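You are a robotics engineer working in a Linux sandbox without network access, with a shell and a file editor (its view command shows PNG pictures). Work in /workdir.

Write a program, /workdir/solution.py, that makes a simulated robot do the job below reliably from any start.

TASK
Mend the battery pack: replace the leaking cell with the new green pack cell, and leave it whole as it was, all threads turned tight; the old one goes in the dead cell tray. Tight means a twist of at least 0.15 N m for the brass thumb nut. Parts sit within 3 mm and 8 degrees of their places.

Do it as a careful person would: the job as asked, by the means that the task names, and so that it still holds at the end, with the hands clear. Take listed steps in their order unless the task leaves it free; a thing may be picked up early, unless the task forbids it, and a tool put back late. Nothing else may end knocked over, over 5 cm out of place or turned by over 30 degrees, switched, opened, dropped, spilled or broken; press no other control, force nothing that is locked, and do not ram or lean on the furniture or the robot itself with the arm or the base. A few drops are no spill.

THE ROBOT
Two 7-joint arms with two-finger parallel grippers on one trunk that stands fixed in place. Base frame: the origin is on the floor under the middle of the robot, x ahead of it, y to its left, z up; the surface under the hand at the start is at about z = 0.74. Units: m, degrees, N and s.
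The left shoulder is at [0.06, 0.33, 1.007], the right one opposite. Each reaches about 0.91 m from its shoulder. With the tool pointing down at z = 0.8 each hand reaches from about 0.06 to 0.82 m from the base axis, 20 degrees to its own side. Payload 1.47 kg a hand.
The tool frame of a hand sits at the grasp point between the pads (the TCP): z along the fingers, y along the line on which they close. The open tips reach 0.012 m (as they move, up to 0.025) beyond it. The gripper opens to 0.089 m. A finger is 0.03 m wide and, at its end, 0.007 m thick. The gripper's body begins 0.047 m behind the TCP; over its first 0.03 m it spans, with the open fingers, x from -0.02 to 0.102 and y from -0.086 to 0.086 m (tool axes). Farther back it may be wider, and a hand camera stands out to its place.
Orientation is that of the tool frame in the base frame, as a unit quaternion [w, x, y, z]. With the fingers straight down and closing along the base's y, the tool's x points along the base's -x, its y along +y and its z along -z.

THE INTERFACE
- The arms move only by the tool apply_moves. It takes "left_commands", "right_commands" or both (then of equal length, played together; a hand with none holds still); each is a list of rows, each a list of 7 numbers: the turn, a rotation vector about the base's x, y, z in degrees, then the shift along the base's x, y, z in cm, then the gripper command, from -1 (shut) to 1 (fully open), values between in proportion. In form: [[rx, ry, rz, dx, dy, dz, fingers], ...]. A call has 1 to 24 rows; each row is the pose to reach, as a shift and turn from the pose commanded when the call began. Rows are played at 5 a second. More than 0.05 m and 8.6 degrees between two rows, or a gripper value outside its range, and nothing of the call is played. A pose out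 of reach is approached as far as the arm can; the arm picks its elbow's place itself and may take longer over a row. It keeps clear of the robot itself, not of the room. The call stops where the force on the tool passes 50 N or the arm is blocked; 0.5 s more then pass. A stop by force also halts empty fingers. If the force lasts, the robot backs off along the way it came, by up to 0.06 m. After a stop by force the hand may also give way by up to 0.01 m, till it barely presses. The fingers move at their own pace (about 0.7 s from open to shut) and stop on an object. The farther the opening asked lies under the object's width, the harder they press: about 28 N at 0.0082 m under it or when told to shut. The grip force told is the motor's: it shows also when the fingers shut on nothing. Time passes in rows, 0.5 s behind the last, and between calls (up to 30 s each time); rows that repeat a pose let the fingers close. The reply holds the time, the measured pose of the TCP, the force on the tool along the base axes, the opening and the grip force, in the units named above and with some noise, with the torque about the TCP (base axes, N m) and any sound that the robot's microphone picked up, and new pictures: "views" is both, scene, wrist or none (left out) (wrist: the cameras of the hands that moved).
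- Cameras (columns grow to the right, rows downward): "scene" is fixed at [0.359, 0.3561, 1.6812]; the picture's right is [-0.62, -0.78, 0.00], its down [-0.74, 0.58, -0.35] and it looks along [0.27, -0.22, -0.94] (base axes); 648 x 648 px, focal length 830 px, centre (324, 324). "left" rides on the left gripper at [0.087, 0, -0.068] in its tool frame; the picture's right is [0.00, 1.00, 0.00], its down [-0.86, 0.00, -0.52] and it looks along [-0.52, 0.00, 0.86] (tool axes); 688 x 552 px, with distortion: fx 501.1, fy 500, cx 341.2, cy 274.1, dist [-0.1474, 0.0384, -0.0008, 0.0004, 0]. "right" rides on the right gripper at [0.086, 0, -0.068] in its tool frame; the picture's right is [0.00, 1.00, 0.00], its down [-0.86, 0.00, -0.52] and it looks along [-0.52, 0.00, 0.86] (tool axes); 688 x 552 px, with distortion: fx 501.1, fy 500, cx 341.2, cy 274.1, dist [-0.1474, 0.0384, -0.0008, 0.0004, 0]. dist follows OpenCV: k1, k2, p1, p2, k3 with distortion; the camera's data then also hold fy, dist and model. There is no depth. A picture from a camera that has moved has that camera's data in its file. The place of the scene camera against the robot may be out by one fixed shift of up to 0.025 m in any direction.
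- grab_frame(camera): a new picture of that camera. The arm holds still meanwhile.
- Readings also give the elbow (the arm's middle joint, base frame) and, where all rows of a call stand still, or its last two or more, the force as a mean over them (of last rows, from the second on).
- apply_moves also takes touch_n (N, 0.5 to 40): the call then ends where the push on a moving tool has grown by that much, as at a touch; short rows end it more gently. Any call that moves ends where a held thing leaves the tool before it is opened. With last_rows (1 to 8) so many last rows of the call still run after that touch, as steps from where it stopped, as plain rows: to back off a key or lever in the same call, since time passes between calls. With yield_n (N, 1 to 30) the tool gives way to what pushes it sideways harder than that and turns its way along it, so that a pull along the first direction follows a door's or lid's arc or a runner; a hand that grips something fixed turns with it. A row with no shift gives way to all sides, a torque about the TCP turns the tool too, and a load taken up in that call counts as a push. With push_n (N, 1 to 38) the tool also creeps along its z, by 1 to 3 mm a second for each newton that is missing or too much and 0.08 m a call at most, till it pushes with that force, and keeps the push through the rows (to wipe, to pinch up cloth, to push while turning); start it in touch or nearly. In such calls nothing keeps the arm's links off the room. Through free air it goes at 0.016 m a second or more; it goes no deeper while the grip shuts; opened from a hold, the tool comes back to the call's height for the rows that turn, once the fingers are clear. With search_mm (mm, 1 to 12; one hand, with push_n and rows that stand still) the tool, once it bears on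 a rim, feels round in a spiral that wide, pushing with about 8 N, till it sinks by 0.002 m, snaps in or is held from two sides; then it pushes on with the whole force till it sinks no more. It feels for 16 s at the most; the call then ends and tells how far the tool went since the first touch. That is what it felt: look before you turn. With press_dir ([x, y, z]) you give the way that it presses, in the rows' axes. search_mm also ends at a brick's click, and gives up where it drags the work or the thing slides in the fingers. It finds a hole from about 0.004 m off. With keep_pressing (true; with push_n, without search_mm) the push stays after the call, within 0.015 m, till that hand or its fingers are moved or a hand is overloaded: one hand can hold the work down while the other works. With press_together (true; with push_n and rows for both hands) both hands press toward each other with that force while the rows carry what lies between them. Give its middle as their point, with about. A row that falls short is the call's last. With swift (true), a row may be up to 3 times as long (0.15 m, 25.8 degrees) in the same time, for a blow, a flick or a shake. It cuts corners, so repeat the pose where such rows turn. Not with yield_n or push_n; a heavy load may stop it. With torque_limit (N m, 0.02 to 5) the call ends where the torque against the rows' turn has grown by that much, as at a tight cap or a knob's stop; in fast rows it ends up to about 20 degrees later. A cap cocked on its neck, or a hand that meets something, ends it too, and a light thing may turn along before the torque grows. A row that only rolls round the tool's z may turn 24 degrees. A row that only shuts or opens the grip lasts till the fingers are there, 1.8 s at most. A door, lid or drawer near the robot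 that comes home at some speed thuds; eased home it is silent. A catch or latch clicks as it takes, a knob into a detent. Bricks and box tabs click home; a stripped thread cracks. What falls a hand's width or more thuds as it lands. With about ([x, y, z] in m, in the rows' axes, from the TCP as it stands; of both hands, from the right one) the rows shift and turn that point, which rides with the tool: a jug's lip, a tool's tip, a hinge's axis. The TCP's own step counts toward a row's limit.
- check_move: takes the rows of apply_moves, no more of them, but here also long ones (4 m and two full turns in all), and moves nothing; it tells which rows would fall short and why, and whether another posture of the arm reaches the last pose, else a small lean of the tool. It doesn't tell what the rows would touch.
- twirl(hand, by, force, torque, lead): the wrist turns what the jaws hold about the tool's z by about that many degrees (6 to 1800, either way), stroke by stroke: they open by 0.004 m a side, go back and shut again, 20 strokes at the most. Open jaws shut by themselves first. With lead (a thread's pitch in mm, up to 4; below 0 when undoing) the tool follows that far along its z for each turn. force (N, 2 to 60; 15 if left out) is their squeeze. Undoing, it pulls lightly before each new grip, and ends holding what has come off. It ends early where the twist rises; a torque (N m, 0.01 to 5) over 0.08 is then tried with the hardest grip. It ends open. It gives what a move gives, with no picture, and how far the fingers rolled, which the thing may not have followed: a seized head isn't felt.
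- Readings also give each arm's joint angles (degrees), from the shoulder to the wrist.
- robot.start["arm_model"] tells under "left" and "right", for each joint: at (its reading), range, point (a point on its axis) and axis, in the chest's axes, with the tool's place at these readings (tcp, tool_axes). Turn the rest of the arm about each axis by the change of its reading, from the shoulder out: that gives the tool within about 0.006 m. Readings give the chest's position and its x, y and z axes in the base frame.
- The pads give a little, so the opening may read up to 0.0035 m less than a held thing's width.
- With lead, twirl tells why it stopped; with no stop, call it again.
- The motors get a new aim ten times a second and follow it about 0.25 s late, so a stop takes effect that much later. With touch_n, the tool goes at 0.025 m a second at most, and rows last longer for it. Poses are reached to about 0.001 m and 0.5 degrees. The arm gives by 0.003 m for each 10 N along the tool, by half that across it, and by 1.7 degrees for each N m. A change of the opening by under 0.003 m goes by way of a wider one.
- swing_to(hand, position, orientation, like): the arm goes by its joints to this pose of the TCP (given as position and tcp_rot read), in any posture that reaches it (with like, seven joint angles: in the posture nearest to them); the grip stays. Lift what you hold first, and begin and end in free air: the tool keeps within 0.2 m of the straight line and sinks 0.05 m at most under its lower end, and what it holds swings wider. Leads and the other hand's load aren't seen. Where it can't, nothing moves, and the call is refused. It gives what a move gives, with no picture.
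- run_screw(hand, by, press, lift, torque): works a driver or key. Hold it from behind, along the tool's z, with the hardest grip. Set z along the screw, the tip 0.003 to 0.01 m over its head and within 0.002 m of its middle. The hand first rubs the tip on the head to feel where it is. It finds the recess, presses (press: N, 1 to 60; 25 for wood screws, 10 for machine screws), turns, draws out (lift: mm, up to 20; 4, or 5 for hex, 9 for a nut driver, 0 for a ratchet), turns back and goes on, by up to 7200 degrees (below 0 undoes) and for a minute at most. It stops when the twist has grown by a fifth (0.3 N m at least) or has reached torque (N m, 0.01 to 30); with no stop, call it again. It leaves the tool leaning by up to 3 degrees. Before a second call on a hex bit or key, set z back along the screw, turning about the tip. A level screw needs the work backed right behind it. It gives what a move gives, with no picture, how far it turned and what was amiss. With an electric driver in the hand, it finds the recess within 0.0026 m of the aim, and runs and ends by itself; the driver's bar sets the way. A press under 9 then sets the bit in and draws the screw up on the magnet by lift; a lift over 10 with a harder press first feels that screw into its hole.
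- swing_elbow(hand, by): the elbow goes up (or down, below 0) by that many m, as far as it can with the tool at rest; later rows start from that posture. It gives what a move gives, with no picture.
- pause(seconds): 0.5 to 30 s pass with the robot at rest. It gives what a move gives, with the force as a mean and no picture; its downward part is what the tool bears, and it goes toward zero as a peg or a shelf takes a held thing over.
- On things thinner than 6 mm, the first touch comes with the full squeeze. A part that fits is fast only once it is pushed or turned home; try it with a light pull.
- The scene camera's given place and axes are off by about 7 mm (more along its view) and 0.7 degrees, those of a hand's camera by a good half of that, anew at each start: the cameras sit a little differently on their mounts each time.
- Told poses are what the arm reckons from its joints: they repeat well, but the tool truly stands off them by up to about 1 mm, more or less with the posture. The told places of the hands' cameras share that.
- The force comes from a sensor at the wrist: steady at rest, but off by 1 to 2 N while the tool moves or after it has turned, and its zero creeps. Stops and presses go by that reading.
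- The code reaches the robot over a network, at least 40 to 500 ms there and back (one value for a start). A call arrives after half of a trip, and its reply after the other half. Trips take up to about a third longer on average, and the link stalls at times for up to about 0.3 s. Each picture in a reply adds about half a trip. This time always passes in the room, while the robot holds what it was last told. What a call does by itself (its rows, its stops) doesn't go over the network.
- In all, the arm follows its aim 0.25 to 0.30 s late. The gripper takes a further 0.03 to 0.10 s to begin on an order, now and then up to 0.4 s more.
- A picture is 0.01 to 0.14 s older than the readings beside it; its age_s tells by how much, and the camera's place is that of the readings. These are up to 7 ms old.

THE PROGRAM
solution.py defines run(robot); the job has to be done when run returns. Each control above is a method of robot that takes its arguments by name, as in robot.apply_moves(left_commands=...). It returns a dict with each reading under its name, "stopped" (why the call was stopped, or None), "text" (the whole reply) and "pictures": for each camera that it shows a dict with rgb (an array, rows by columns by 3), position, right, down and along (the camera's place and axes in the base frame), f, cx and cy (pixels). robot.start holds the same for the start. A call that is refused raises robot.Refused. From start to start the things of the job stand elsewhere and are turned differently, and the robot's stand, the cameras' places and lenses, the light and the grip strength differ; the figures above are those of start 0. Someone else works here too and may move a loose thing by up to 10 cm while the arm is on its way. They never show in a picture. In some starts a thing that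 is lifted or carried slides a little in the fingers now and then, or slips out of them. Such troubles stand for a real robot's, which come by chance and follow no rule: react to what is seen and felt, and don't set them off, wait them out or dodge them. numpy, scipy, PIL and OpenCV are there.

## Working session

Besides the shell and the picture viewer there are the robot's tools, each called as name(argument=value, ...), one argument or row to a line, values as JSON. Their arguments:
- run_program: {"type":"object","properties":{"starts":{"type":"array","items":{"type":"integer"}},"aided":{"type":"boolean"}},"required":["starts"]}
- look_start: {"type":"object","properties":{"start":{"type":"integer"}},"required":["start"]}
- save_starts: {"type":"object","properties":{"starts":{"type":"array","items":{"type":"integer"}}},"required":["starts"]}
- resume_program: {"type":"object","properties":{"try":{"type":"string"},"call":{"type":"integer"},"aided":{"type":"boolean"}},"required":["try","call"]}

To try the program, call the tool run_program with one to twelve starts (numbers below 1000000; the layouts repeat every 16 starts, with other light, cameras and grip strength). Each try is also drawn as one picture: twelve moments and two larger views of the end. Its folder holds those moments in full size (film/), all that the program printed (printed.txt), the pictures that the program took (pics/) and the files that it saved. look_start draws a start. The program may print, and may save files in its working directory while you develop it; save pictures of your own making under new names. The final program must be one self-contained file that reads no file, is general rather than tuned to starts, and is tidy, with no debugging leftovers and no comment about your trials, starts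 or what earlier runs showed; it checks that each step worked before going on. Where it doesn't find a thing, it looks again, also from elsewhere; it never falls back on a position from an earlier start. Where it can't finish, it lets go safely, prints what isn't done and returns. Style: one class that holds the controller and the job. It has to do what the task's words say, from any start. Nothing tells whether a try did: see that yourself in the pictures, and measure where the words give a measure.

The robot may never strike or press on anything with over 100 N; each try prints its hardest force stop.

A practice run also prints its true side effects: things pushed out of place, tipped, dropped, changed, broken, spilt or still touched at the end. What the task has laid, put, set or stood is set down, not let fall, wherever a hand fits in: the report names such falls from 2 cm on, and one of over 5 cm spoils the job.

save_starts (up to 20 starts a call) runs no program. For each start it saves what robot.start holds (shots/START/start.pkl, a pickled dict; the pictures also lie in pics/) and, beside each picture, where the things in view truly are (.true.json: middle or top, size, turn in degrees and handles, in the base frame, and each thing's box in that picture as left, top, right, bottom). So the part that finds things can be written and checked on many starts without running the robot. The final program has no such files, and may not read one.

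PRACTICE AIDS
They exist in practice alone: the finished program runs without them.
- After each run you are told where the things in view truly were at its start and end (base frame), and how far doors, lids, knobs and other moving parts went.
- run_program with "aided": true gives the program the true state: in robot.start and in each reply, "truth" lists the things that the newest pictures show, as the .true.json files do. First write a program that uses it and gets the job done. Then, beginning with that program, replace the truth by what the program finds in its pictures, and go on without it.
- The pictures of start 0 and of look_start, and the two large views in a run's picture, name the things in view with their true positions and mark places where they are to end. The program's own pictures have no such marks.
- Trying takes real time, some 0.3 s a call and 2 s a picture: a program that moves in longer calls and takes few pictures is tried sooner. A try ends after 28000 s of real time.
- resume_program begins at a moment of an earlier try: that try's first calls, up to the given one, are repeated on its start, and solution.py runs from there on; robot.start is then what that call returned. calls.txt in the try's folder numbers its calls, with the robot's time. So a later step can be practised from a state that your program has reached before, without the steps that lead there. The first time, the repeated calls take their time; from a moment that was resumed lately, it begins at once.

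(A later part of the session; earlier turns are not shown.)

```bash
cd /workdir; wc -l src/*.py; cat src/a_head.py src/b_move.py
```

```text
  236 src/a_head.py
  175 src/b_move.py
  303 src/c_see.py
   76 src/d_map.py
  207 src/e_plan.py
  549 src/f_job.py
    2 src/z_run.py
 1548 total
"""Mends the battery pack: takes it apart, changes the leaking cell and builds it up again.

The left hand does the work and its camera does the seeing; the right hand holds the pack
down while clipped parts are pulled out. Things are found by colour and measured by laying
the outlines of their shapes on the edges in a picture.

Lengths are in metres, angles in degrees, poses are 4 x 4 matrices. A thing's origin is the
middle of its underside. A hand's pose sits at the TCP, with z from the fingertips to the
wrist, y along the line on which the fingers close and the camera towards -x.
"""
from functools import partial
from itertools import product
from types import SimpleNamespace

import cv2
import numpy as np
from numpy.linalg import inv, norm
from scipy.spatial import cKDTree
from scipy.spatial.transform import Rotation


def frame(x=0.0, y=0.0, z=0.0, yaw=0.0, pitch=0.0, roll=0.0):
    pose = np.eye(4)
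    pose[:3, :3] = Rotation.from_euler('ZYX', [yaw, pitch, roll], degrees=True).as_matrix()
    pose[:3, 3] = x, y, z
    return pose


def figures(pose, least_yaw=-180):
    """The six arguments of frame that give the pose."""
    yaw, pitch, roll = Rotation.from_matrix(pose[:3, :3]).as_euler('ZYX', degrees=True)
    return np.array([*pose[:3, 3], (yaw - least_yaw) % 360 + least_yaw, pitch, roll])


def pitch_of(pose):
    """How far a pose's z axis leans toward x, up to a little over half a turn backward."""
    return (np.degrees(np.arctan2(pose[0, 2], pose[2, 2])) + 200) % 360 - 200


def raised(pose, rise):
    return frame(z=rise) @ pose


def placed(pose, points):
    return points @ pose[:3, :3].T + pose[:3, 3]


def apart(first, second):
    return norm(first[:3, 3] - second[:3, 3])


def alike(first, second, distance, angle):
    miss = figures(inv(first) @ second)
    return norm(miss[:3]) < distance and norm(miss[3:]) < angle


def box(half_x, half_y, low, high, x=0.0, y=0.0):
    return np.array(list(product((x - half_x, x + half_x), (y - half_y, y + half_y), (low, high))))


def post(radius, low, high, x=0.0, y=0.0):
    turn = np.linspace(0, 2 * np.pi, 24, endpoint=False)
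    return np.array([[x + radius * np.cos(a), y + radius * np.sin(a), z]
                     for a in turn for z in (low, high)])


def rod(radius, start, end, y=0.0, low=0.0):
    return post(radius, start, end, y, low + radius)[:, [2, 0, 1]]


def rounded(half_x, half_y, low, high, radius):
    corners = product((radius - half_x, half_x - radius), (radius - half_y, half_y - radius))
    return np.vstack([post(radius, low, high, x, y) for x, y in corners])


def lattice(solids):
    """Points that fill the bounding boxes of the solids, closer together in small ones."""
    points = []
    for solid in solids:
        low, high = solid.min(0), solid.max(0)
        counts = np.clip(np.ceil((high - low) / 0.012) + 1, 2, (7, 7, 3)).astype(int)
        points += product(*map(np.linspace, low, high, counts))
    return np.array(points)


# The robot.
FULL_OPENING = 0.0888
FINGERTIP = 0.0247
TOOL_TO_HAND = np.diag([-1.0, 1.0, -1.0])
LEAST_YAW = {'left': -345, 'right': -305}
WORKING_YAWS = np.arange(-300, -29, 15)
LEAN_RANGE = (-20, 55)
LEFT_POSTURE = [85, 25, -65, 93, 18, 58, 12]
SHOULDERS = {'left': np.array([0.06, 0.33, 1.007]), 'right': np.array([0.06, -0.33, 1.007])}
WRIST_HEIGHT, WRIST_OFFSET, ARM_LENGTH = 0.2467, 0.076, 0.632
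RIGHT_REST = frame(0.42, -0.36, 1.06, -100)
LOOKOUTS = [frame(0.62, 0.08, 1.07, -180, 22), frame(0.74, 0.22, 1.07, -180, 27),
            frame(0.62, 0.33, 1.07, -180, 25), frame(0.53, 0.35, 1.06, -90, 35),
            frame(0.53, 0.14, 1.07, -90, 20), frame(0.43, 0.12, 1.06, -45, 15),
            frame(0.42, 0.33, 1.06, -25, 15)]

# The map of the table: its corner, cell size, cell counts and the step between its levels.
MAP_CORNER, MAP_CELL, MAP_SHAPE = np.array([0.1, -0.3]), 0.002, (450, 525)
LEVEL_STEP, LEVELS = 0.005, 64
INSTRUMENT_HEIGHT, LEAFLET_HEIGHT, LEAFLET_SLOPE = 0.13, 0.27, 2.75

# For each colour: the mix of red, green and blue that shows its edges, its range of hues
# and its least saturation.
COLOURS = {
    'dark': ((-0.33, -0.33, -0.33), None, None),
    'light': ((0.33, 0.33, 0.33), None, None),
    'steel': ((1, 0, 0), None, None),
    'red': ((1, -0.5, -0.5), (-20, 12), 0.45),
    'orange': ((1, 0, -1), (13, 33), 0.5),
    'brown': ((1, 0, -1), (13, 60), 0.15),
    'brass': ((1, 0, -0.7), (30, 66), 0.2),
    'green': ((-0.5, 1, -0.5), (95, 160), 0.25),
    'teal': ((-1, 0.5, 0.5), (165, 200), 0.3),
    'blue': ((-1, 0, 1), (205, 250), 0.25),
}

# How far a fit may shift and turn a thing: along it, across it, up, yaw, pitch and roll.
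STANDING = (0.005, 0.005, 0, 3, 0, 0)
LYING = (0.005, 0.005, 0.0005, 3, 1, 0)
FALLEN = (0.005, 0.005, 0.005, 8, 8, 8)
IN_HAND = (0.004, 0.0003, 0.002, 0.3, 3, 0.3)
ON_MOUNT = (0.004, 0.004, 0.004, 0.5, 0.5, 0.5)

# The things. A shape is a list of convex solids, each with the colour of its outline or
# None. grip is the TCP's height over the underside, entry the height over its place at
# which a part can first touch the pack, force what it takes to push it home, and rests are
# the pitches near which it can end up after a fall.
STUD, SLOTS, CELL_RADIUS = 0.064, (-0.0332, 0.0, 0.0332), 0.0092
PACK_FLOOR, PACK_TOP, TRAY_FLOOR = 0.006, 0.082, 0.004
THREAD_PITCH, THREAD_LENGTH, TIGHT = 0.0008, 0.005, 0.22
BASE = dict(slack=STANDING, shape=[
    (box(0.077, 0.064, 0, 0.016), 'dark'),
    (box(0.074, 0.061, 0, 0), None),
    *[(box(0.002, 0.005, 0, 0.027, x, y), None) for x, y in product((-0.035, 0.035), SLOTS)],
    *[(box(0.008, 0.007, 0, 0.036, x, y), None)
      for x, y in product((-0.0192, 0.0192), (-0.052, 0.052))],
    (box(0.0045, 0.0137, 0.0411, 0.0411, 0.0443), 'light'),
    (box(0.0045, 0.0096, 0.0411, 0.0411, -0.0443), 'light'),
    *[(post(0.005, 0, 0.059, x), None) for x in (-STUD, STUD)],
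    *[(post(0.0025, 0.062, 0.072, x), 'steel') for x in (-STUD, STUD)]])
STUDS = dict(slack=(0.002, 0.002, 0, 0, 0, 0), shape=[
    (np.vstack([post(0.0025, 0.06, 0.0703, x), post(0.0012, 0.0703, 0.0721, x)]), 'steel')
    for x in (-STUD, STUD)])
POST = dict(shape=[(post(0.005, 0.016, 0.059), 'dark')], width=0.01, opening=0.026, grip=0.072)
TRAY = dict(slack=STANDING, shape=[
    (rounded(0.06, 0.0425, 0, 0.025, 0.012), 'red'),
    (rounded(0.055, 0.0375, 0, TRAY_FLOOR, 0.008), None)])
NUT = dict(slack=STANDING, clipped=False, shape=[
    (post(0.0116, 0.004, 0.0151), 'brass'),
    *[(post(0.0116, face, face), 'brass') for face in (0.0039, 0.0152)],
    (post(0.006, 0.0001, 0.004), None),
    (post(0.0025, 0, 0), 'dark')],
    width=0.0236, opening=0.036, grip=0.028, entry=0.011, force=10, rests=(0, 35, 90, 180))
COVER = dict(slack=STANDING, clipped=False, shape=[
    (box(0.077, 0.064, 0, 0.046), 'teal'),
    (box(0.077, 0.064, 0.04605, 0.04605), 'teal'),
    *[(post(0.0035, 0.0461, 0.0461, x), 'red') for x in (-STUD, STUD)],
    (box(0.0452, 0.0151, 0.0461, 0.0461, 0, -0.0381), 'light'),
    (rounded(0.0238, 0.0078, 0.046, 0.065, 0.003), 'dark')],
    width=0.016, opening=0.036, grip=0.0735, entry=0.016, force=5, rests=(0,))
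BOARD = dict(slack=LYING, clipped=True, shape=[
    (box(0.0491, 0.022, 0.0064, 0.008), 'blue'),
    (box(0.005, 0.0121, 0.0116, 0.0116, 0.0404), 'light'),
    (box(0.0142, 0.0112, 0.0207, 0.0207), 'light')],
    width=0.022, opening=0.034, grip=0.035, entry=0.006, force=16, rests=(0,))
BAR = dict(slack=LYING, clipped=True, shape=[(box(0.0566, 0.005, 0, 0.01), 'orange')],
           width=0.01, opening=0.017, grip=0.0286, entry=0.006, force=12, rests=(0,))
CELL = dict(slack=LYING, clipped=True, shape=[
    (rod(CELL_RADIUS, -0.0323, 0.0226), 'green'),
    (rod(CELL_RADIUS, 0.0226, 0.0311), 'red'),
    (rod(CELL_RADIUS, 0.0311, 0.0317), 'green')],
    width=0.0184, opening=0.0225, grip=0.0313, entry=0.016, force=15, rests=(0, 40))
LEAKING_CELL = dict(CELL, shape=[(solid, colour.replace('green', 'brown')) for solid, colour in CELL['shape']])


def hand_solids(opening):
    """Boxes around a hand: the layers of its two fingers, its body, wrist and camera."""
    layers = [(0, 0.01, 0.007, 0.015), (0.01, 0.035, 0.013, 0.015), (0.035, 0.048, 0.022, 0.018),
              (0.048, 0.072, 0.034, 0.02), (0.072, 0.115, 0.043, 0.02)]
    solids = [box(half_x, thick / 2, low, high, 0, side * (opening + thick) / 2)
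              for (low, high, thick, half_x), side in product(layers, (-1, 1))]
    solids += [box(0.02, 0.035, 0.072, 0.115), box(0.038, 0.05, 0.115, 0.2),
               box(0.042, 0.045, 0.2, 0.3), box(0.0475, 0.025, 0.072, 0.14, -0.0675)]
    return [solid - (0, 0, FINGERTIP) for solid in solids]


def new_thing(name, kind, home=None):
    """place is a thing's pose in what it is on: the 'table', the 'pack' or the 'hand'."""
    body, colour = kind['shape'][0]
    return SimpleNamespace(**{'rests': (), **kind}, name=name, body=body, colour=colour,
                           middle=(body.min(0) + body.max(0)) / 2, slender=np.ptp(body[:, 1]) < 0.02,
                           home=home, place=home, on=None if home is None else 'pack',
                           lost=False, seated=False, snags=[])


def obstacle(solids, place):
    return SimpleNamespace(shape=[(solid, None) for solid in solids], place=place, on='table')


class PackMender:
    """The controller and the job. A step that goes wrong raises RuntimeError and is tried again."""

    def __init__(self, robot):
        self.robot = robot
        self.reading = dict(robot.start)
        self.opening = {'left': FULL_OPENING, 'right': FULL_OPENING}
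        self.attempt = 0
        self.table = 0.74
        self.wall = SHOULDERS['left'][1] + 0.16
        self.arm = robot.start['arm_model']['left']
        self.mount = np.eye(4)
        self.white = np.ones(3)
        self.ground = np.zeros(MAP_SHAPE, bool)
        self.room = np.zeros(MAP_SHAPE, np.float32)
        self.held = None
        self.right_hand = None
        self.origin = None
        self.base = new_thing('pack', BASE)
        self.studs = new_thing('studs', STUDS, np.eye(4))
        self.posts = [new_thing('post', POST, frame(x)) for x in (-STUD, STUD)]
        self.tray = new_thing('dead cell tray', TRAY)
        self.new_cell = new_thing('new cell', CELL)
        self.old_cell = new_thing('leaking cell', LEAKING_CELL)
        self.good_cells = [new_thing('cell', CELL) for _ in range(2)]
        self.bars = [new_thing('clamp bar', BAR, frame(x, 0, 0.0306, 90)) for x in (-0.0192, 0.0192)]
        self.board = new_thing('board', BOARD, frame(z=0.036))
        self.cover = new_thing('cover', COVER, frame(z=0.016))
        self.nuts = [new_thing('thumb nut', NUT, frame(x, 0, 0.062)) for x in (-STUD, STUD)]
        self.layers = [*self.nuts, self.cover, self.board, *self.bars]
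        self.things = [self.base, self.tray, self.new_cell, self.old_cell, *self.good_cells, *self.layers]

    # Moving

    def call(self, control, **arguments):
        reply = getattr(self.robot, control)(**arguments)
        self.reading.update(reply)
        return reply

    def hand(self, side='left'):
        w, x, y, z = self.reading[f'{side}_tcp_rot']
        pose = frame(*self.reading[f'{side}_position'])
        pose[:3, :3] = Rotation.from_quat([x, y, z, w]).as_matrix() @ TOOL_TO_HAND
        return pose

    def yaw(self, pose):
        return figures(pose, LEAST_YAW['left'])[3]

    def rows(self, steps, side='left'):
        """Command rows from steps of a turn and a shift."""
        fingers = self.opening[side] / FULL_OPENING * 2 - 1
        return [[*map(float, turn), *(100 * float(v) for v in shift), fingers]
                for turn, shift in steps]

    def steps_to(self, poses, side='left'):
        start, turn, steps = self.hand(side), np.zeros(3), []
        for pose in poses:
            short = Rotation.from_matrix(pose[:3, :3] @ start[:3, :3].T).as_rotvec(degrees=True)
            long = short * (1 - 360 / max(norm(short), 1e-6))
            turn = short if norm(short - turn) <= norm(long - turn) else long
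            steps.append((turn, pose[:3, 3] - start[:3, 3]))
        return steps

    def between(self, start, goal, step=0.03, side='left'):
        """Poses from start to goal that turn the wrist the way its joint allows."""
        first, last = figures(start, LEAST_YAW[side]), figures(goal, LEAST_YAW[side])
        count = max(norm((last - first)[:3]) / step, norm((last - first)[3:]) / 7, 1)
        return [frame(*row) for row in np.linspace(first, last, int(np.ceil(count)) + 1)[1:]]

    def play(self, steps, side='left', **options):
        """Plays the steps; tells whether a touch that was asked for ended them."""
        reply = self.call('apply_moves', **{f'{side}_commands': self.rows(steps, side)}, **options)
        if self.held and self.reading['left_grip_width'] < self.held.width - 0.005:
            thing = self.held
            self.leave(thing, None)
            thing.lost = True
            raise RuntimeError(f'the {thing.name} slipped out of the fingers')
        if reply['stopped'] and 'asked' not in reply['stopped']:
            raise RuntimeError(reply['stopped'])
        return bool(reply['stopped'])

    def linkage(self, angles):
        """The places and axes of the left arm's joints at these angles."""
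        pose, places, axes = frame(*self.reading['chest position']), [], []
        for point, axis, turn in zip(self.arm['point'], self.arm['axis'], angles - self.arm['at']):
            pose = pose @ frame(*point)
            places.append(pose[:3, 3].copy())
            axes.append(pose[:3, :3] @ axis)
            pose[:3, :3] = Rotation.from_rotvec(turn * axes[-1], degrees=True).as_matrix() @ pose[:3, :3]
            pose = pose @ inv(frame(*point))
        return np.array(places), np.array(axes)

    def elbows(self, poses):
        """How far the left elbow will be swung inward at each pose, and the radius of its swing.

        The arm gets from pose to pose by the least turns of its joints, so the elbow wanders.
        """
        angles, swings = np.array(self.reading['left_joint angles'], float), []
        for pose, after in zip(poses, [*poses[1:], poses[-1]]):
            places, axes = self.linkage(angles)
            line = (places[5] - places[0]) / norm(places[5] - places[0])
            inward = np.cross(line, (0, 0, 1))
            side, up = np.array([inward, np.cross(inward, line)]) @ (places[3] - places[0])
            swings.append((np.degrees(np.arctan2(side, up)), np.hypot(side, up)))
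            turn = Rotation.from_matrix(after[:3, :3] @ pose[:3, :3].T).as_rotvec()
            effects = np.hstack([np.cross(axes, pose[:3, 3] - places), axes])
            angles += np.degrees(np.r_[(after - pose)[:3, 3], turn] @ np.linalg.pinv(effects, 0.003))
        return np.transpose(swings)

    def tuck(self, path, spread=36):
        """Swings the left elbow so that the arm stays off the wall, and little more, on a path.

        Gives as much of the path as that swing serves for. Next to the right arm it isn't swung.
        """
        for most in (16, np.inf, np.inf):
            poses = np.array([self.hand(), *path])
            swings, radii = self.elbows(poses)
            wrists = poses[:, 1, 3] + WRIST_HEIGHT * poses[:, 1, 2]
            spare = swings - np.interp(self.wall - wrists, (0.11, 0.19), (48, 20))
            count = max(np.sum(np.maximum.accumulate(spare) - np.minimum.accumulate(spare) < spread), 2)
            path, least = path[:count - 1], spare[:count].min()
            now, wanted = np.radians([swings[0], min(swings[0] + 6 - least, 75)])
            if self.right_hand or now < 0 or 0 < least < most or abs(wanted - now) < 0.05:
                break
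            self.call('swing_elbow', hand='left', by=float(radii[0] * (np.cos(wanted) - np.cos(now))))
            if self.elbows([self.hand()])[0, 0] < -10:
                raise RuntimeError('the elbow swung the wrong way')
        return path

    def unfold(self):
        """Takes the left hand to the first lookout with the arm in its working posture."""
        self.move(raised(self.hand(), max(1.06 - self.hand()[2, 3], 0)))
        self.move(frame(0.42, 0.26, 1.1, self.yaw(self.hand()) - self.reading['left_joint angles'][6] / 15))
        x, y, z, w = Rotation.from_matrix(LOOKOUTS[0][:3, :3] @ TOOL_TO_HAND).as_quat()
        self.call('swing_to', hand='left', position=LOOKOUTS[0][:3, 3].tolist(),
                  orientation=[float(w), float(x), float(y), float(z)], like=LEFT_POSTURE)

    def eased(self, pose):
        """The pose, leaning toward the shoulder if the left arm is too short for it otherwise."""
        axis = np.cross((0, 0, 1), SHOULDERS['left'] - pose[:3, 3])
        leans = Rotation.from_rotvec(np.outer(range(35), axis / norm(axis)), degrees=True)
        poses = np.tile(pose, (len(leans), 1, 1))
        poses[:, :3, :3] = leans.as_matrix() @ pose[:3, :3]
        return poses[np.argmax(np.minimum(self.reach(poses), -0.003))]

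    def move(self, goal, side='left', step=0.03, **options):
        """Goes straight to goal; tells whether a touch that was asked for ended the move."""
        goal = self.eased(goal) if side == 'left' else goal
        for _ in range(8):
            start = self.hand(side)
            path = self.between(start, goal, step, side)[:24]
            if side == 'left' and not alike(start, goal, 0.015, 4):
                path = self.tuck(path)
            if self.play(self.steps_to(path + [path[-1]] * (len(path) < 24), side), side, **options):
                return True
            if alike(goal, self.hand(side), 0.004, 3):
                return False
            if alike(start, self.hand(side), 0.001, 1):
                break
        raise RuntimeError(f'the {side} hand fell short of its goal')

    def can_reach(self, **goals):
        """Whether the left and the right hand can get to these goals together."""
        commands = {}
        for side, goal in goals.items():
            first, last = (figures(pose, LEAST_YAW[side]) for pose in (self.hand(side), goal))
            path = [frame(*row) for row in np.linspace(first, last, 5)[1:]]
            commands[f'{side}_commands'] = self.rows(self.steps_to(path, side), side)
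        return 'every row is in reach' in self.call('check_move', **commands)['text']

    def settle(self, goal):
        for _ in range(3):
            if not alike(goal, self.hand(), 0.0008, 0.6):
                self.move(goal)

    def creep(self, goal, side='left'):
        """Goes slowly to goal; tells whether something stayed in the way."""
        return all(self.move(goal, side, step=0.005, touch_n=2.5) for _ in range(2))

    def feel(self, rise, force, side='left'):
        """Goes straight up or down until the force has grown so much; tells whether it did."""
        count = int(np.clip(np.ceil(abs(rise) / 0.0012), 1, 24))
        steps = [((0, 0, 0), (0, 0, rise * k / count)) for k in range(1, count + 1)]
        return self.play(steps, side, touch_n=force)

    def roll(self, angle, rise=0.0, pace=22.5, **options):
        """Turns the upright left hand on the spot, anticlockwise from above."""
        count = int(np.ceil(max(abs(angle) / pace, 1)))
        self.play([((0, 0, angle * k / count), (0, 0, rise * k / count)) for k in range(1, count + 1)],
                  **options)

    def rewind(self, first, last):
        """Turns the upright left hand to the first yaw, with the elbow ready for a turn to the last."""
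        yaw = self.yaw(self.hand())
        self.tuck([self.hand() @ frame(yaw=stop - yaw)
                   for stop in (*np.linspace(yaw, first, 20), *np.linspace(first, last, 20))], np.inf)
        self.roll(first - yaw)

    def fingers(self, opening, side='left'):
        if opening != self.opening[side]:
            self.opening[side] = opening
            self.play([((0, 0, 0), (0, 0, 0))] * 2, side)

    def load(self):
        """The weight that the left hand bears."""
        return -self.call('pause', seconds=0.5)['left_mean force'][2]
```

```bash
cd /workdir; cat src/f_job.py src/z_run.py | head -c 29000
```

```text
    # Keeping track

    def look(self, thing, view=None):
        """Measures a loose thing anew; tells how far from its last place it now is."""
        before, view = thing.place, view or self.snap()
        fit = self.fit(self.group(thing), [view], thing.slack)
        if fit.support > 0.3:
            thing.place = fit.pose
        elif thing.rests or not self.note(thing, self.find(thing, [view])):
            thing.lost = True
            raise RuntimeError(f'the {thing.name} is not where it was')
        return apart(before, thing.place)

    def examine(self, thing, place):
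        """Looks for a thing about a place from up to three sides; tells whether it is there."""
        sides, views = np.array_split(WORKING_YAWS, 3), []
        for yaws in sorted(sides, key=lambda yaws: abs(yaws.mean() - self.yaw(self.hand()))):
            self.travel(self.viewpoint(place, 0.2, yaws[2:5]))
            views.append(self.snap())
            if not thing.rests and self.note(thing, self.find(thing, views[-1:])):
                return True
        return bool(thing.rests) and self.note(thing, self.locate(thing, views))

    def search(self, thing):
        """Looks for a thing about its last place, then from all the lookouts."""
        if not self.held:
            self.fingers(0.06)
        if thing.rests:
            self.leave(thing, None)
        thing.lost = True
        if thing.place is not None and self.examine(thing, thing.place):
            return
        for lookout in LOOKOUTS:
            self.travel(lookout)
            place = (self.locate if thing.rests else self.find)(thing, [self.snap()])
            if place is not None and self.examine(thing, place):
                return
        raise RuntimeError(f'the {thing.name} is nowhere to be seen')

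    def retrace(self, part):
        """Finds a lost part and tells apart whether it stands on the table or sits in its place."""
        self.search(part)
        x, y, z = (inv(self.base.place @ part.home) @ part.place)[:3, 3]
        if self.upright(part):
            part.place = frame(*part.place[:2, 3], self.table, self.yaw(part.place))
        elif np.hypot(x, y) < 0.003 and z < part.entry - 0.004 and part.place[2, 2] > 0.99:
            part.on, part.place = 'pack', raised(part.home, max(z, 0))

    def gauge(self, view):
        """Measures how the held thing sits in the fingers, in which it may have slid."""
        slides = [(0, 0), *product((0, -0.006, 0.006), (-0.004, -0.009, -0.014))]
        still, *slid = [self.fit([self.held], [view], IN_HAND, self.hand() @ frame(x, 0, z) @ self.held.place)
                        for x, z in slides]
        best = max(slid, key=lambda fit: fit.score)
        fit = best if best.score > still.score + 0.15 * abs(still.score) + 6 else still
        if fit.support > 0.3:
            self.held.place = inv(self.hand()) @ fit.pose

    def gap(self, part):
        """How far a part is above its place in the pack."""
        return (inv(self.base.place @ part.home) @ self.pose(part))[2, 3]

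    def share(self, view, solid, mask):
        """How much of a solid's picture lies in the mask."""
        inside = self.covered(view, [solid]) & ~self.covered(view, view.fingers, 7)
        return (inside & mask).sum() / max(inside.sum(), 1)

    # Handling

    def reach_for(self, thing, fitting=False):
        """Brings the open fingers round a thing, following it if it has moved."""
        loose = self.base if thing.on == 'pack' else thing
        self.fingers(self.span(thing))
        grasp = self.grasp(thing, fitting)
        for _ in range(5):
            self.travel(raised(self.pose(thing) @ grasp, 0.065))
            moved = self.look(loose)
            if moved < 0.015:
                self.settle(raised(self.pose(thing) @ grasp, 0.065))
                touched = self.creep(self.pose(thing) @ grasp)
                moved = self.look(loose)
                if moved < 0.003:
                    if not touched:
                        self.settle(self.pose(thing) @ grasp)
                    elif apart(self.hand(), self.pose(thing) @ grasp) > 0.003:
                        if loose is thing:
                            thing.lost = True
                            thing.snags.append(obstacle(hand_solids(self.span(thing))[:2], self.hand()))
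                        raise RuntimeError(f'something is in the way of the {thing.name}')
                    return
                self.move(raised(self.hand(), 0.065))
            if moved > 0.015:
                grasp = self.grasp(thing, fitting)
        raise RuntimeError(f'the {thing.name} keeps moving')

    def grip(self, thing):
        """Shuts the fingers on a thing; gives the load that the empty hand bore."""
        load = self.load()
        self.fingers(0)
        if abs(self.reading['left_grip_width'] - thing.width) > 0.004:
            self.fingers(thing.opening)
            thing.lost = True
            raise RuntimeError(f'the fingers missed the {thing.name}')
        return load

    def take(self, thing):
        """Notes that the gripped thing now goes with the hand, square between the fingers."""
        place = inv(self.hand()) @ self.pose(thing)
        thing.place = frame(place[0, 3], 0, place[2, 3], 0, pitch_of(place)) @ frame(yaw=180 * (place[1, 1] < 0))
        thing.on, thing.snags, self.held = 'hand', [], thing

    def release(self, on):
        thing = self.held
        self.leave(thing, on)
        self.fingers(thing.opening)

    def pick_up(self, part, fitting=False):
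        """Takes a part from the table or out of the pack and lifts it clear."""
        source = part.on
        if source == 'pack' and part.clipped:
            self.hold_down(part)
        if source == 'pack' and part.colour == 'brass':
            load = self.unscrew(part)
        else:
            self.reach_for(part, fitting)
            load = self.grip(part)
        start = self.hand()
        height = 0.03 if self.lowest(part, self.pose(part)) < 0.003 else PACK_TOP + 0.012
        self.take(part)
        if self.feel(0.02, 20) or self.load() - load > 3:
            self.creep(start)
            self.release(source)
            raise RuntimeError(f'the {part.name} does not come off')
        self.move(raised(self.hand(), max(height - self.lowest(part, self.pose(part)), 0)), step=0.012)
        self.let_up()

    def set_down(self, goal):
        """Lowers the held thing until it rests, with the hand near goal, and lets go."""
        thing = self.held
        spot = goal @ thing.place
        self.travel(raised(goal, 0.035))
        self.gauge(self.snap())
        goal = spot @ inv(thing.place)
        self.settle(raised(goal, 0.035))
        if self.creep(raised(goal, 0.014)):
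            self.ground &= self.relief([thing]) == 0
            raise RuntimeError(f'there is no room to set the {thing.name} down')
        if not self.feel(-0.026, 2.5):
            raise RuntimeError(f'the {thing.name} found nothing to rest on')
        self.release('table')
        thing.place = spot
        self.move(raised(self.hand(), 0.04), step=0.015)

    def park(self):
        """Sets the held part down on free table, as nearly upright as the hand can lean."""
        part = self.held
        self.gauge(self.snap())
        self.set_down(self.choose(*self.parking(part)))
        part.lost = part.place[2, 2] < 0.999
        part.place = frame(*part.place[:2, 3], self.table, self.yaw(part.place))

    def make_room(self, part):
        """Moves the pack or another part away if it leaves the fingers no room round this one."""
        def room(other):
            return self.merit(self.field(self.others([part, *self.group(other)])), poses, points).max()

        if part.on != 'table' or self.lowest(part, part.place) > 0.003:
            return
        poses, points = self.grasps(part, self.upright(part))[0], self.body(self.span(part))
        if room(part) > 0.002:
            return
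        other = max([self.base, *(other for other in self.layers if other.on == 'table')], key=room)
        if room(other) > room(part) + 0.003:
            if other is self.base:
                self.shift_pack(part)
            else:
                self.pick_up(other)
                self.park()
            part.snags = []
            self.retrace(part)

    def hold_down(self, part):
        """Has the right hand press on the pack's floor, out of the way of the part's grasp."""
        self.travel(self.viewpoint(self.base.place, 0.2))
        self.look(self.base)
        for stance in self.stances()[self.attempt::4][:15]:
            self.right_hand = obstacle(hand_solids(0), stance)
            grasp, self.right_hand = self.pose(part) @ self.grasp(part), None
            ready, entry = raised(grasp, 0.12), raised(stance @ frame(z=0.13), 0.05)
            if self.can_reach(left=grasp, right=stance) and self.can_reach(left=ready, right=entry):
                break
        else:
            raise RuntimeError('the right hand cannot get at the pack')
        self.fingers(part.opening)
        self.travel(ready)
        self.tuck([raised(grasp, 0.06), grasp])
        self.right_hand, self.opening['right'] = obstacle(hand_solids(0), stance), 0
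        self.move(entry, 'right')
        self.move(raised(stance @ frame(z=0.02), 0.03), 'right')
        if self.creep(raised(stance, 0.012), 'right') or not self.feel(-0.018, 3, 'right'):
            raise RuntimeError("the right hand missed the pack's floor")
        self.play([((0, 0, 0), (0, 0, 0))] * 6, 'right',
                  push_n=30, press_dir=[0, 0, -1], keep_pressing=True)

    def let_up(self):
        """Takes the right hand out of the pack and back to its rest."""
        if self.right_hand:
            stance = self.right_hand.place
            if apart(self.hand('right'), stance) < 0.025:
                self.play([((0, 0, 0), (0, 0, rise)) for rise in np.arange(1, 10) * 0.005], 'right')
            if apart(self.hand('right'), stance) < 0.12:
                self.move(raised(stance @ frame(z=0.13), 0.05), 'right')
            self.move(RIGHT_REST, 'right')
            self.right_hand = None

    def seat(self, part):
        """Brings the held part down on its place in the pack and pushes it home."""
        slack = THREAD_LENGTH + 0.0014 if part.colour == 'brass' else 0.003
        for nudge in ((0, 0), (0, 0), (0.0015, 0), (-0.0015, 0), (0, 0.0015), (0, -0.0015)):
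            home = frame(*nudge) @ part.home

            def goal(rise):
                return raised(self.base.place @ home @ inv(part.place), rise)

            high, low = PACK_TOP + 0.012 - home[2, 3], part.entry + 0.003
            self.travel(goal(high))
            self.aim(part)
            self.settle(goal(high))
            if not self.creep(goal(low)):
                self.aim(part)
                self.settle(goal(low))
                self.feel(-low - 0.003 - part.force / 1500, part.force)
                if self.gap(part) < slack:
                    return
            self.move(raised(self.hand(), high - self.gap(part)), step=0.008)
        raise RuntimeError(f'the {part.name} does not go into its place')

    def aim(self, part):
        """Measures the held part and, unless that hides it, the pack."""
        view = self.snap()
        self.gauge(view)
        if part is not self.cover:
            self.look(self.base, view)
        if part.colour == 'brass':
            # The cover has play, so it doesn't tell exactly where the studs are.
            cover, fit = self.pose(self.cover), self.fit([self.studs], [view], self.studs.slack, reaches=(8, 4, 3))
            if fit.support > 0.4:
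                self.base.place, self.cover.place = fit.pose, inv(fit.pose) @ cover

    def touch_top(self, part, force):
        """Presses on a part with the shut fingertips; gives the height of its top over the due one."""
        top = part.home @ frame(z=max(solid[:, 2].max() for solid, _ in part.shape) + FINGERTIP)
        goal = frame(*(self.base.place @ top)[:3, 3], self.yaw(self.hand()))
        self.move(raised(goal, 0.012))
        self.fingers(0)
        if not self.feel(-0.02 - force / 1500, force):
            raise RuntimeError(f'the {part.name} is not to be felt')
        height = (self.hand() - goal)[2, 3]
        self.move(raised(goal, 0.02), step=0.01)
        return height

    def confirm(self, part):
        """Feels whether a part is all the way down in its place."""
        height = self.touch_top(part, part.force)
        part.seated = -0.003 < height < 0.0012
        part.place = part.home if part.seated else raised(part.home, max(height, 0))
        if not part.seated:
            raise RuntimeError(f'the {part.name} does not sit in its place')

    def comes_off(self, nut, load):
        """Pulls lightly on a gripped nut that is at the end of its thread; tells whether it follows."""
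        if self.gap(nut) < THREAD_LENGTH - 1e-4:
            return False
        start = self.hand()
        if self.feel(0.004, 3.5 + max(load - self.load(), 0)) or self.load() - load > 1.8:
            self.settle(start)
            return False
        nut.place = raised(nut.place, 0.004)
        return True

    def unscrew(self, nut):
        """Turns a nut off its stud and ends holding it; gives the load that the empty hand bore."""
        low, high = self.sweep(nut)
        lead = (high - low) / 360 * THREAD_PITCH
        self.reach_for(nut)
        for stroke in range(int(2 * THREAD_LENGTH / lead)):
            self.rewind(low, high)
            load = self.grip(nut)
            if self.comes_off(nut, load):
                return load
            # A nut that binds at the end of its thread must not take the pack along.
            rise = np.clip(THREAD_LENGTH - self.gap(nut), 0, lead)
            self.roll(high - low, rise, 18 if stroke else 12, torque_limit=0.12 if self.gap(nut) > 0.002 else 1)
            nut.place = raised(nut.place, rise)
            if self.comes_off(nut, load):
                return load
            self.fingers(nut.opening)
        raise RuntimeError('the thumb nut does not come loose')

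    def twirl(self, angle, torque):
        """Turns a nut down with the hardest grip; tells whether it stood up to the torque."""
        reply = self.call('twirl', hand='left', by=angle, force=60, torque=torque, lead=THREAD_PITCH * 1000)
        self.opening['left'] = self.reading['left_grip_width']
        return 'torque asked' in (reply['stopped'] or '')

    def screw(self, nut):
        """Turns a nut on its stud down until it is tight."""
        low, high = self.sweep(nut)
        stroke = min(high - low, 180)
        first = (low + high + stroke) / 2
        self.reach_for(nut)
        for _ in range(int(1.6 * THREAD_LENGTH / THREAD_PITCH * 360 / stroke)):
            self.rewind(first, first - 1.3 * stroke)
            if self.twirl(stroke, TIGHT):
                # The stop can come early, so the fingers go on a little, until they slip.
                self.twirl(20, 1.5 * TIGHT)
                break
        else:
            nut.seated = False
        self.fingers(nut.opening)
        self.move(raised(self.hand(), 0.04))
        nut.place = nut.home if nut.seated else nut.place
        self.search(self.base)
        if not nut.seated:
            raise RuntimeError('the thumb nut does not get tight')
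        self.travel(raised(self.pose(nut) @ self.grasp(nut), 0.04))
        self.confirm(nut)

    def slide(self, goal):
        """Slides the pack over the table by the cover's handle, or else by the post that leads."""
        handle = min(self.posts, key=lambda thing: apart(self.pose(thing), goal))
        handle = self.cover if self.cover.on == 'pack' else handle
        self.reach_for(handle)
        self.grip(handle)
        self.move(goal @ inv(self.base.place) @ self.hand(), step=0.004)
        self.base.place = goal
        self.fingers(handle.opening)
        self.move(raised(self.hand(), 0.065))
        self.search(self.base)

    # The steps of the job

    def survey(self):
        """Maps the table, finds the things and learns how the camera sits on the hand."""
        self.move(RIGHT_REST, 'right')
        self.unfold()
        self.fingers(FULL_OPENING)
        views = []
        for lookout in LOOKOUTS:
            self.move(frame(0.02 * np.sin(2 * self.attempt), -0.01 * self.attempt) @ lookout)
            views.append(self.snap())
        self.balance(views)
        self.base.on, self.base.place = 'table', frame(z=-1)
        self.carve(views)
        if not self.note(self.base, self.find(self.base, views, 0.4)):
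            raise RuntimeError('the pack is nowhere to be seen')
        self.carve(views)
        near = []
        for yaws in np.array_split(WORKING_YAWS, 3):
            self.travel(self.viewpoint(self.base.place, 0.17, [yaws[len(yaws) // 2]]))
            near.append(self.snap())
        self.calibrate(near, views)
        self.travel(raised(self.pose(self.cover) @ self.grasp(self.cover), 0.05))
        self.table += self.touch_top(self.cover, 2.5)
        self.base.place[2, 3] = self.table
        self.calibrate(near, views)
        self.carve(views + near)
        for thing in (self.tray, self.new_cell):
            if not self.note(thing, self.find(thing, views + near)):
                self.search(thing)
        self.carve(views + near)
        self.origin = self.base.place

    def calibrate(self, near, far):
        """Fits the pack's place and the camera's mount to several views at once."""
        for views in (near, near + far):
            fit = self.fit(self.group(self.base), views, STANDING, mount_slack=ON_MOUNT)
            self.base.place = fit.pose
        if fit.support < 0.6:
            self.mount = np.eye(4)
            raise RuntimeError('the views of the pack do not agree')

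    def shift_pack(self, part=None):
        """Slides the pack a little if the arm barely reaches a nut, or away from a part."""
        shifts = np.array([shift for shift in product(np.arange(-6, 7) * 0.005, repeat=2) if norm(shift) < 0.034])
        places = np.array([frame(*shift) @ self.base.place for shift in shifts])
        reach = np.min([self.reach(places @ nut.home @ frame(z=nut.grip + 0.02)) for nut in self.nuts], 0)
        room = self.clearance(self.field(self.others(self.group(self.base))), places,
                              lattice([self.base.body]))
        merits = np.minimum(reach, 0.015) + np.minimum(room, 0.004) - 0.1 * norm(shifts, axis=1)
        if part:
            beyond = abs(inv(places) @ part.place)[:, :2, 3] - self.base.body.max(0)[:2]
            merits += 0.5 * norm(np.maximum(beyond, 0), axis=1) - (room <= 0)
        if shifts[np.argmax(merits)].any():
            self.slide(places[np.argmax(merits)])

    def push_back(self):
        """Slides the pack back to where it stood if the work has shifted or turned it."""
        x, y, _, yaw, _, _ = figures(inv(self.origin) @ self.base.place)
        if np.hypot(x, y) > 0.012 or abs(yaw) > 8:
            self.slide(self.origin)

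    def take_off(self, part):
        """Sees to it that a part stands upright and free on the table, wherever it is now."""
        for _ in range(7):
            for thing in (part, *self.layers):
                if thing.lost:
                    self.retrace(thing)
            self.make_room(part)
            if self.upright(part) and not part.snags:
                return
            self.pick_up(part)
            self.park()
        raise RuntimeError(f'the {part.name} does not stand upright')

    def inspect_cells(self):
        """Finds which cell leaks and which way round each one lies, by its red band."""
        self.fingers(0.06)
        self.travel(self.viewpoint(self.base.place, 0.14 + 0.01 * self.attempt))
        view = self.snap()
        self.look(self.base, view)
        (body, _), (band, _), _ = CELL['shape']
        slots = []
        for y in SLOTS:
            homes = [frame(0, y, 0.012, yaw) for yaw in (0, 180)]
            red = [self.share(view, placed(self.base.place @ home, band), self.tinted(view, 'red'))
                   for home in homes]
            home = homes[np.argmax(red)]
            green = self.share(view, placed(self.base.place @ home, body), self.tinted(view, 'green'))
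            slots.append((green, abs(red[0] - red[1]), home))
        slots.sort(key=lambda slot: slot[0])
        if slots[0][0] > slots[1][0] / 2 or slots[0][1] < 0.1:
            raise RuntimeError('the leaking cell cannot be told from the others')
        for cell, (_, _, home) in zip((self.old_cell, *self.good_cells), slots):
            cell.on, cell.home, cell.place = 'pack', home, home
        self.new_cell.home = self.old_cell.home

    def discard(self, cell):
        """Lays the cell in the tray."""
        if cell.on != 'pack' and self.in_tray(cell):
            return
        if cell.lost:
            self.retrace(cell)
        self.make_room(cell)
        self.pick_up(cell)
        self.travel(self.viewpoint(self.tray.place, 0.15))
        self.look(self.tray)
        level = TRAY_FLOOR + CELL_RADIUS
        poses = np.array([
            self.tray.place @ frame(x, 0, level + 0.033 * np.sin(np.radians(abs(pitch))), yaw, pitch, roll)
            @ frame(z=-CELL_RADIUS) @ inv(cell.place)
            for x, yaw, pitch, roll in product((0, -0.014, 0.014), (0, 180), (0, -10, 10, -18, 18), (0, -8, 8))])
        field = self.field(self.others([cell, self.tray]))
        self.set_down(self.choose(poses, self.merit(field, poses, self.body(cell.opening))))
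        if not self.in_tray(cell):
            cell.lost = True
            raise RuntimeError('the leaking cell is not in the tray')

    def in_tray(self, cell):
        self.fingers(0.06)
        self.travel(self.viewpoint(self.tray.place, 0.15))
        view = self.snap()
        self.look(self.tray, view)
        floor = placed(self.tray.place, TRAY['shape'][1][0])
        return self.share(view, floor, self.tinted(view, cell.colour)) > 0.07

    def put_on(self, part):
        """Fits a part into the pack; one that sits wrong from an earlier attempt comes off first."""
        self.take_off(part)
        if part is self.cover:
            self.travel(self.viewpoint(self.base.place, 0.14))
            self.look(self.base)
        self.pick_up(part, fitting=True)
        if part.colour == 'brass':
            yaw = np.mean(self.sweep(part)) + figures(part.place)[3] - figures(self.base.place)[3]
            part.home = frame(*part.home[:3, 3], yaw)
        self.seat(part)
        self.release('pack')
        if part.colour == 'brass':
            part.place, part.seated = raised(part.home, self.gap(part)), True
        else:
            part.place = part.home
            self.confirm(part)

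    def fasten(self, nut):
        if nut.lost:
            self.retrace(nut)
            nut.seated = nut.on == 'pack'
        if not nut.seated:
            self.put_on(nut)
        self.screw(nut)

    def withdraw(self):
        self.move(raised(self.hand(), max(self.table + 0.2 - self.hand()[2, 3], 0)))

    def recover(self):
        """Frees the hands, and finds the pack and the tray again if they have gone missing."""
        if not self.held and self.opening['left'] == 0:
            self.fingers(self.reading['left_grip_width'] + 0.005)
        height = self.table + 0.15 + 0.02 * self.attempt
        self.move(raised(self.hand(), max(height - self.hand()[2, 3], 0)), step=0.01)
        self.let_up()
        for thing in (self.base, self.tray):
            if thing.lost:
                self.search(thing)
        if self.held:
            part = self.held
            self.park()
            part.lost = True

    def steps(self):
        return [
            ('look the table over', self.survey),
            ('draw the pack near', self.shift_pack),
            *[(f'take off the {part.name}', partial(self.take_off, part)) for part in self.layers],
            ('find the leaking cell', self.inspect_cells),
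            ('put the leaking cell in the tray', partial(self.discard, self.old_cell)),
            *[(f'fit the {part.name}', partial(self.put_on, part))
              for part in (self.new_cell, *self.bars, self.board, self.cover)],
            *[('tighten the thumb nut', partial(self.fasten, nut)) for nut in (*self.nuts, self.nuts[0])],
            ('push the pack back', self.push_back),
            ('draw the hands back', self.withdraw)]

    def persist(self, label, step):
        """Runs a step until it works, eight times at the most; tells whether it did."""
        for self.attempt in range(8):
            try:
                if self.attempt:
                    self.recover()
                step()
                return True
            except (RuntimeError, self.robot.Refused) as trouble:
                print(f'Trying to {label}: {trouble}')
        return False

    def mend(self):
        steps = self.steps()
        while steps and self.persist(*steps[0]):
            steps.pop(0)
        if steps:
            self.persist('let go', self.give_up)
            print('Not done:', ', '.join(label for label, _ in steps))
        else:
            print('The pack is mended.')

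    def give_up(self):
        self.base.lost = self.tray.lost = False
        self.recover()
        self.withdraw()
def run(robot):
    PackMender(robot).mend()
```

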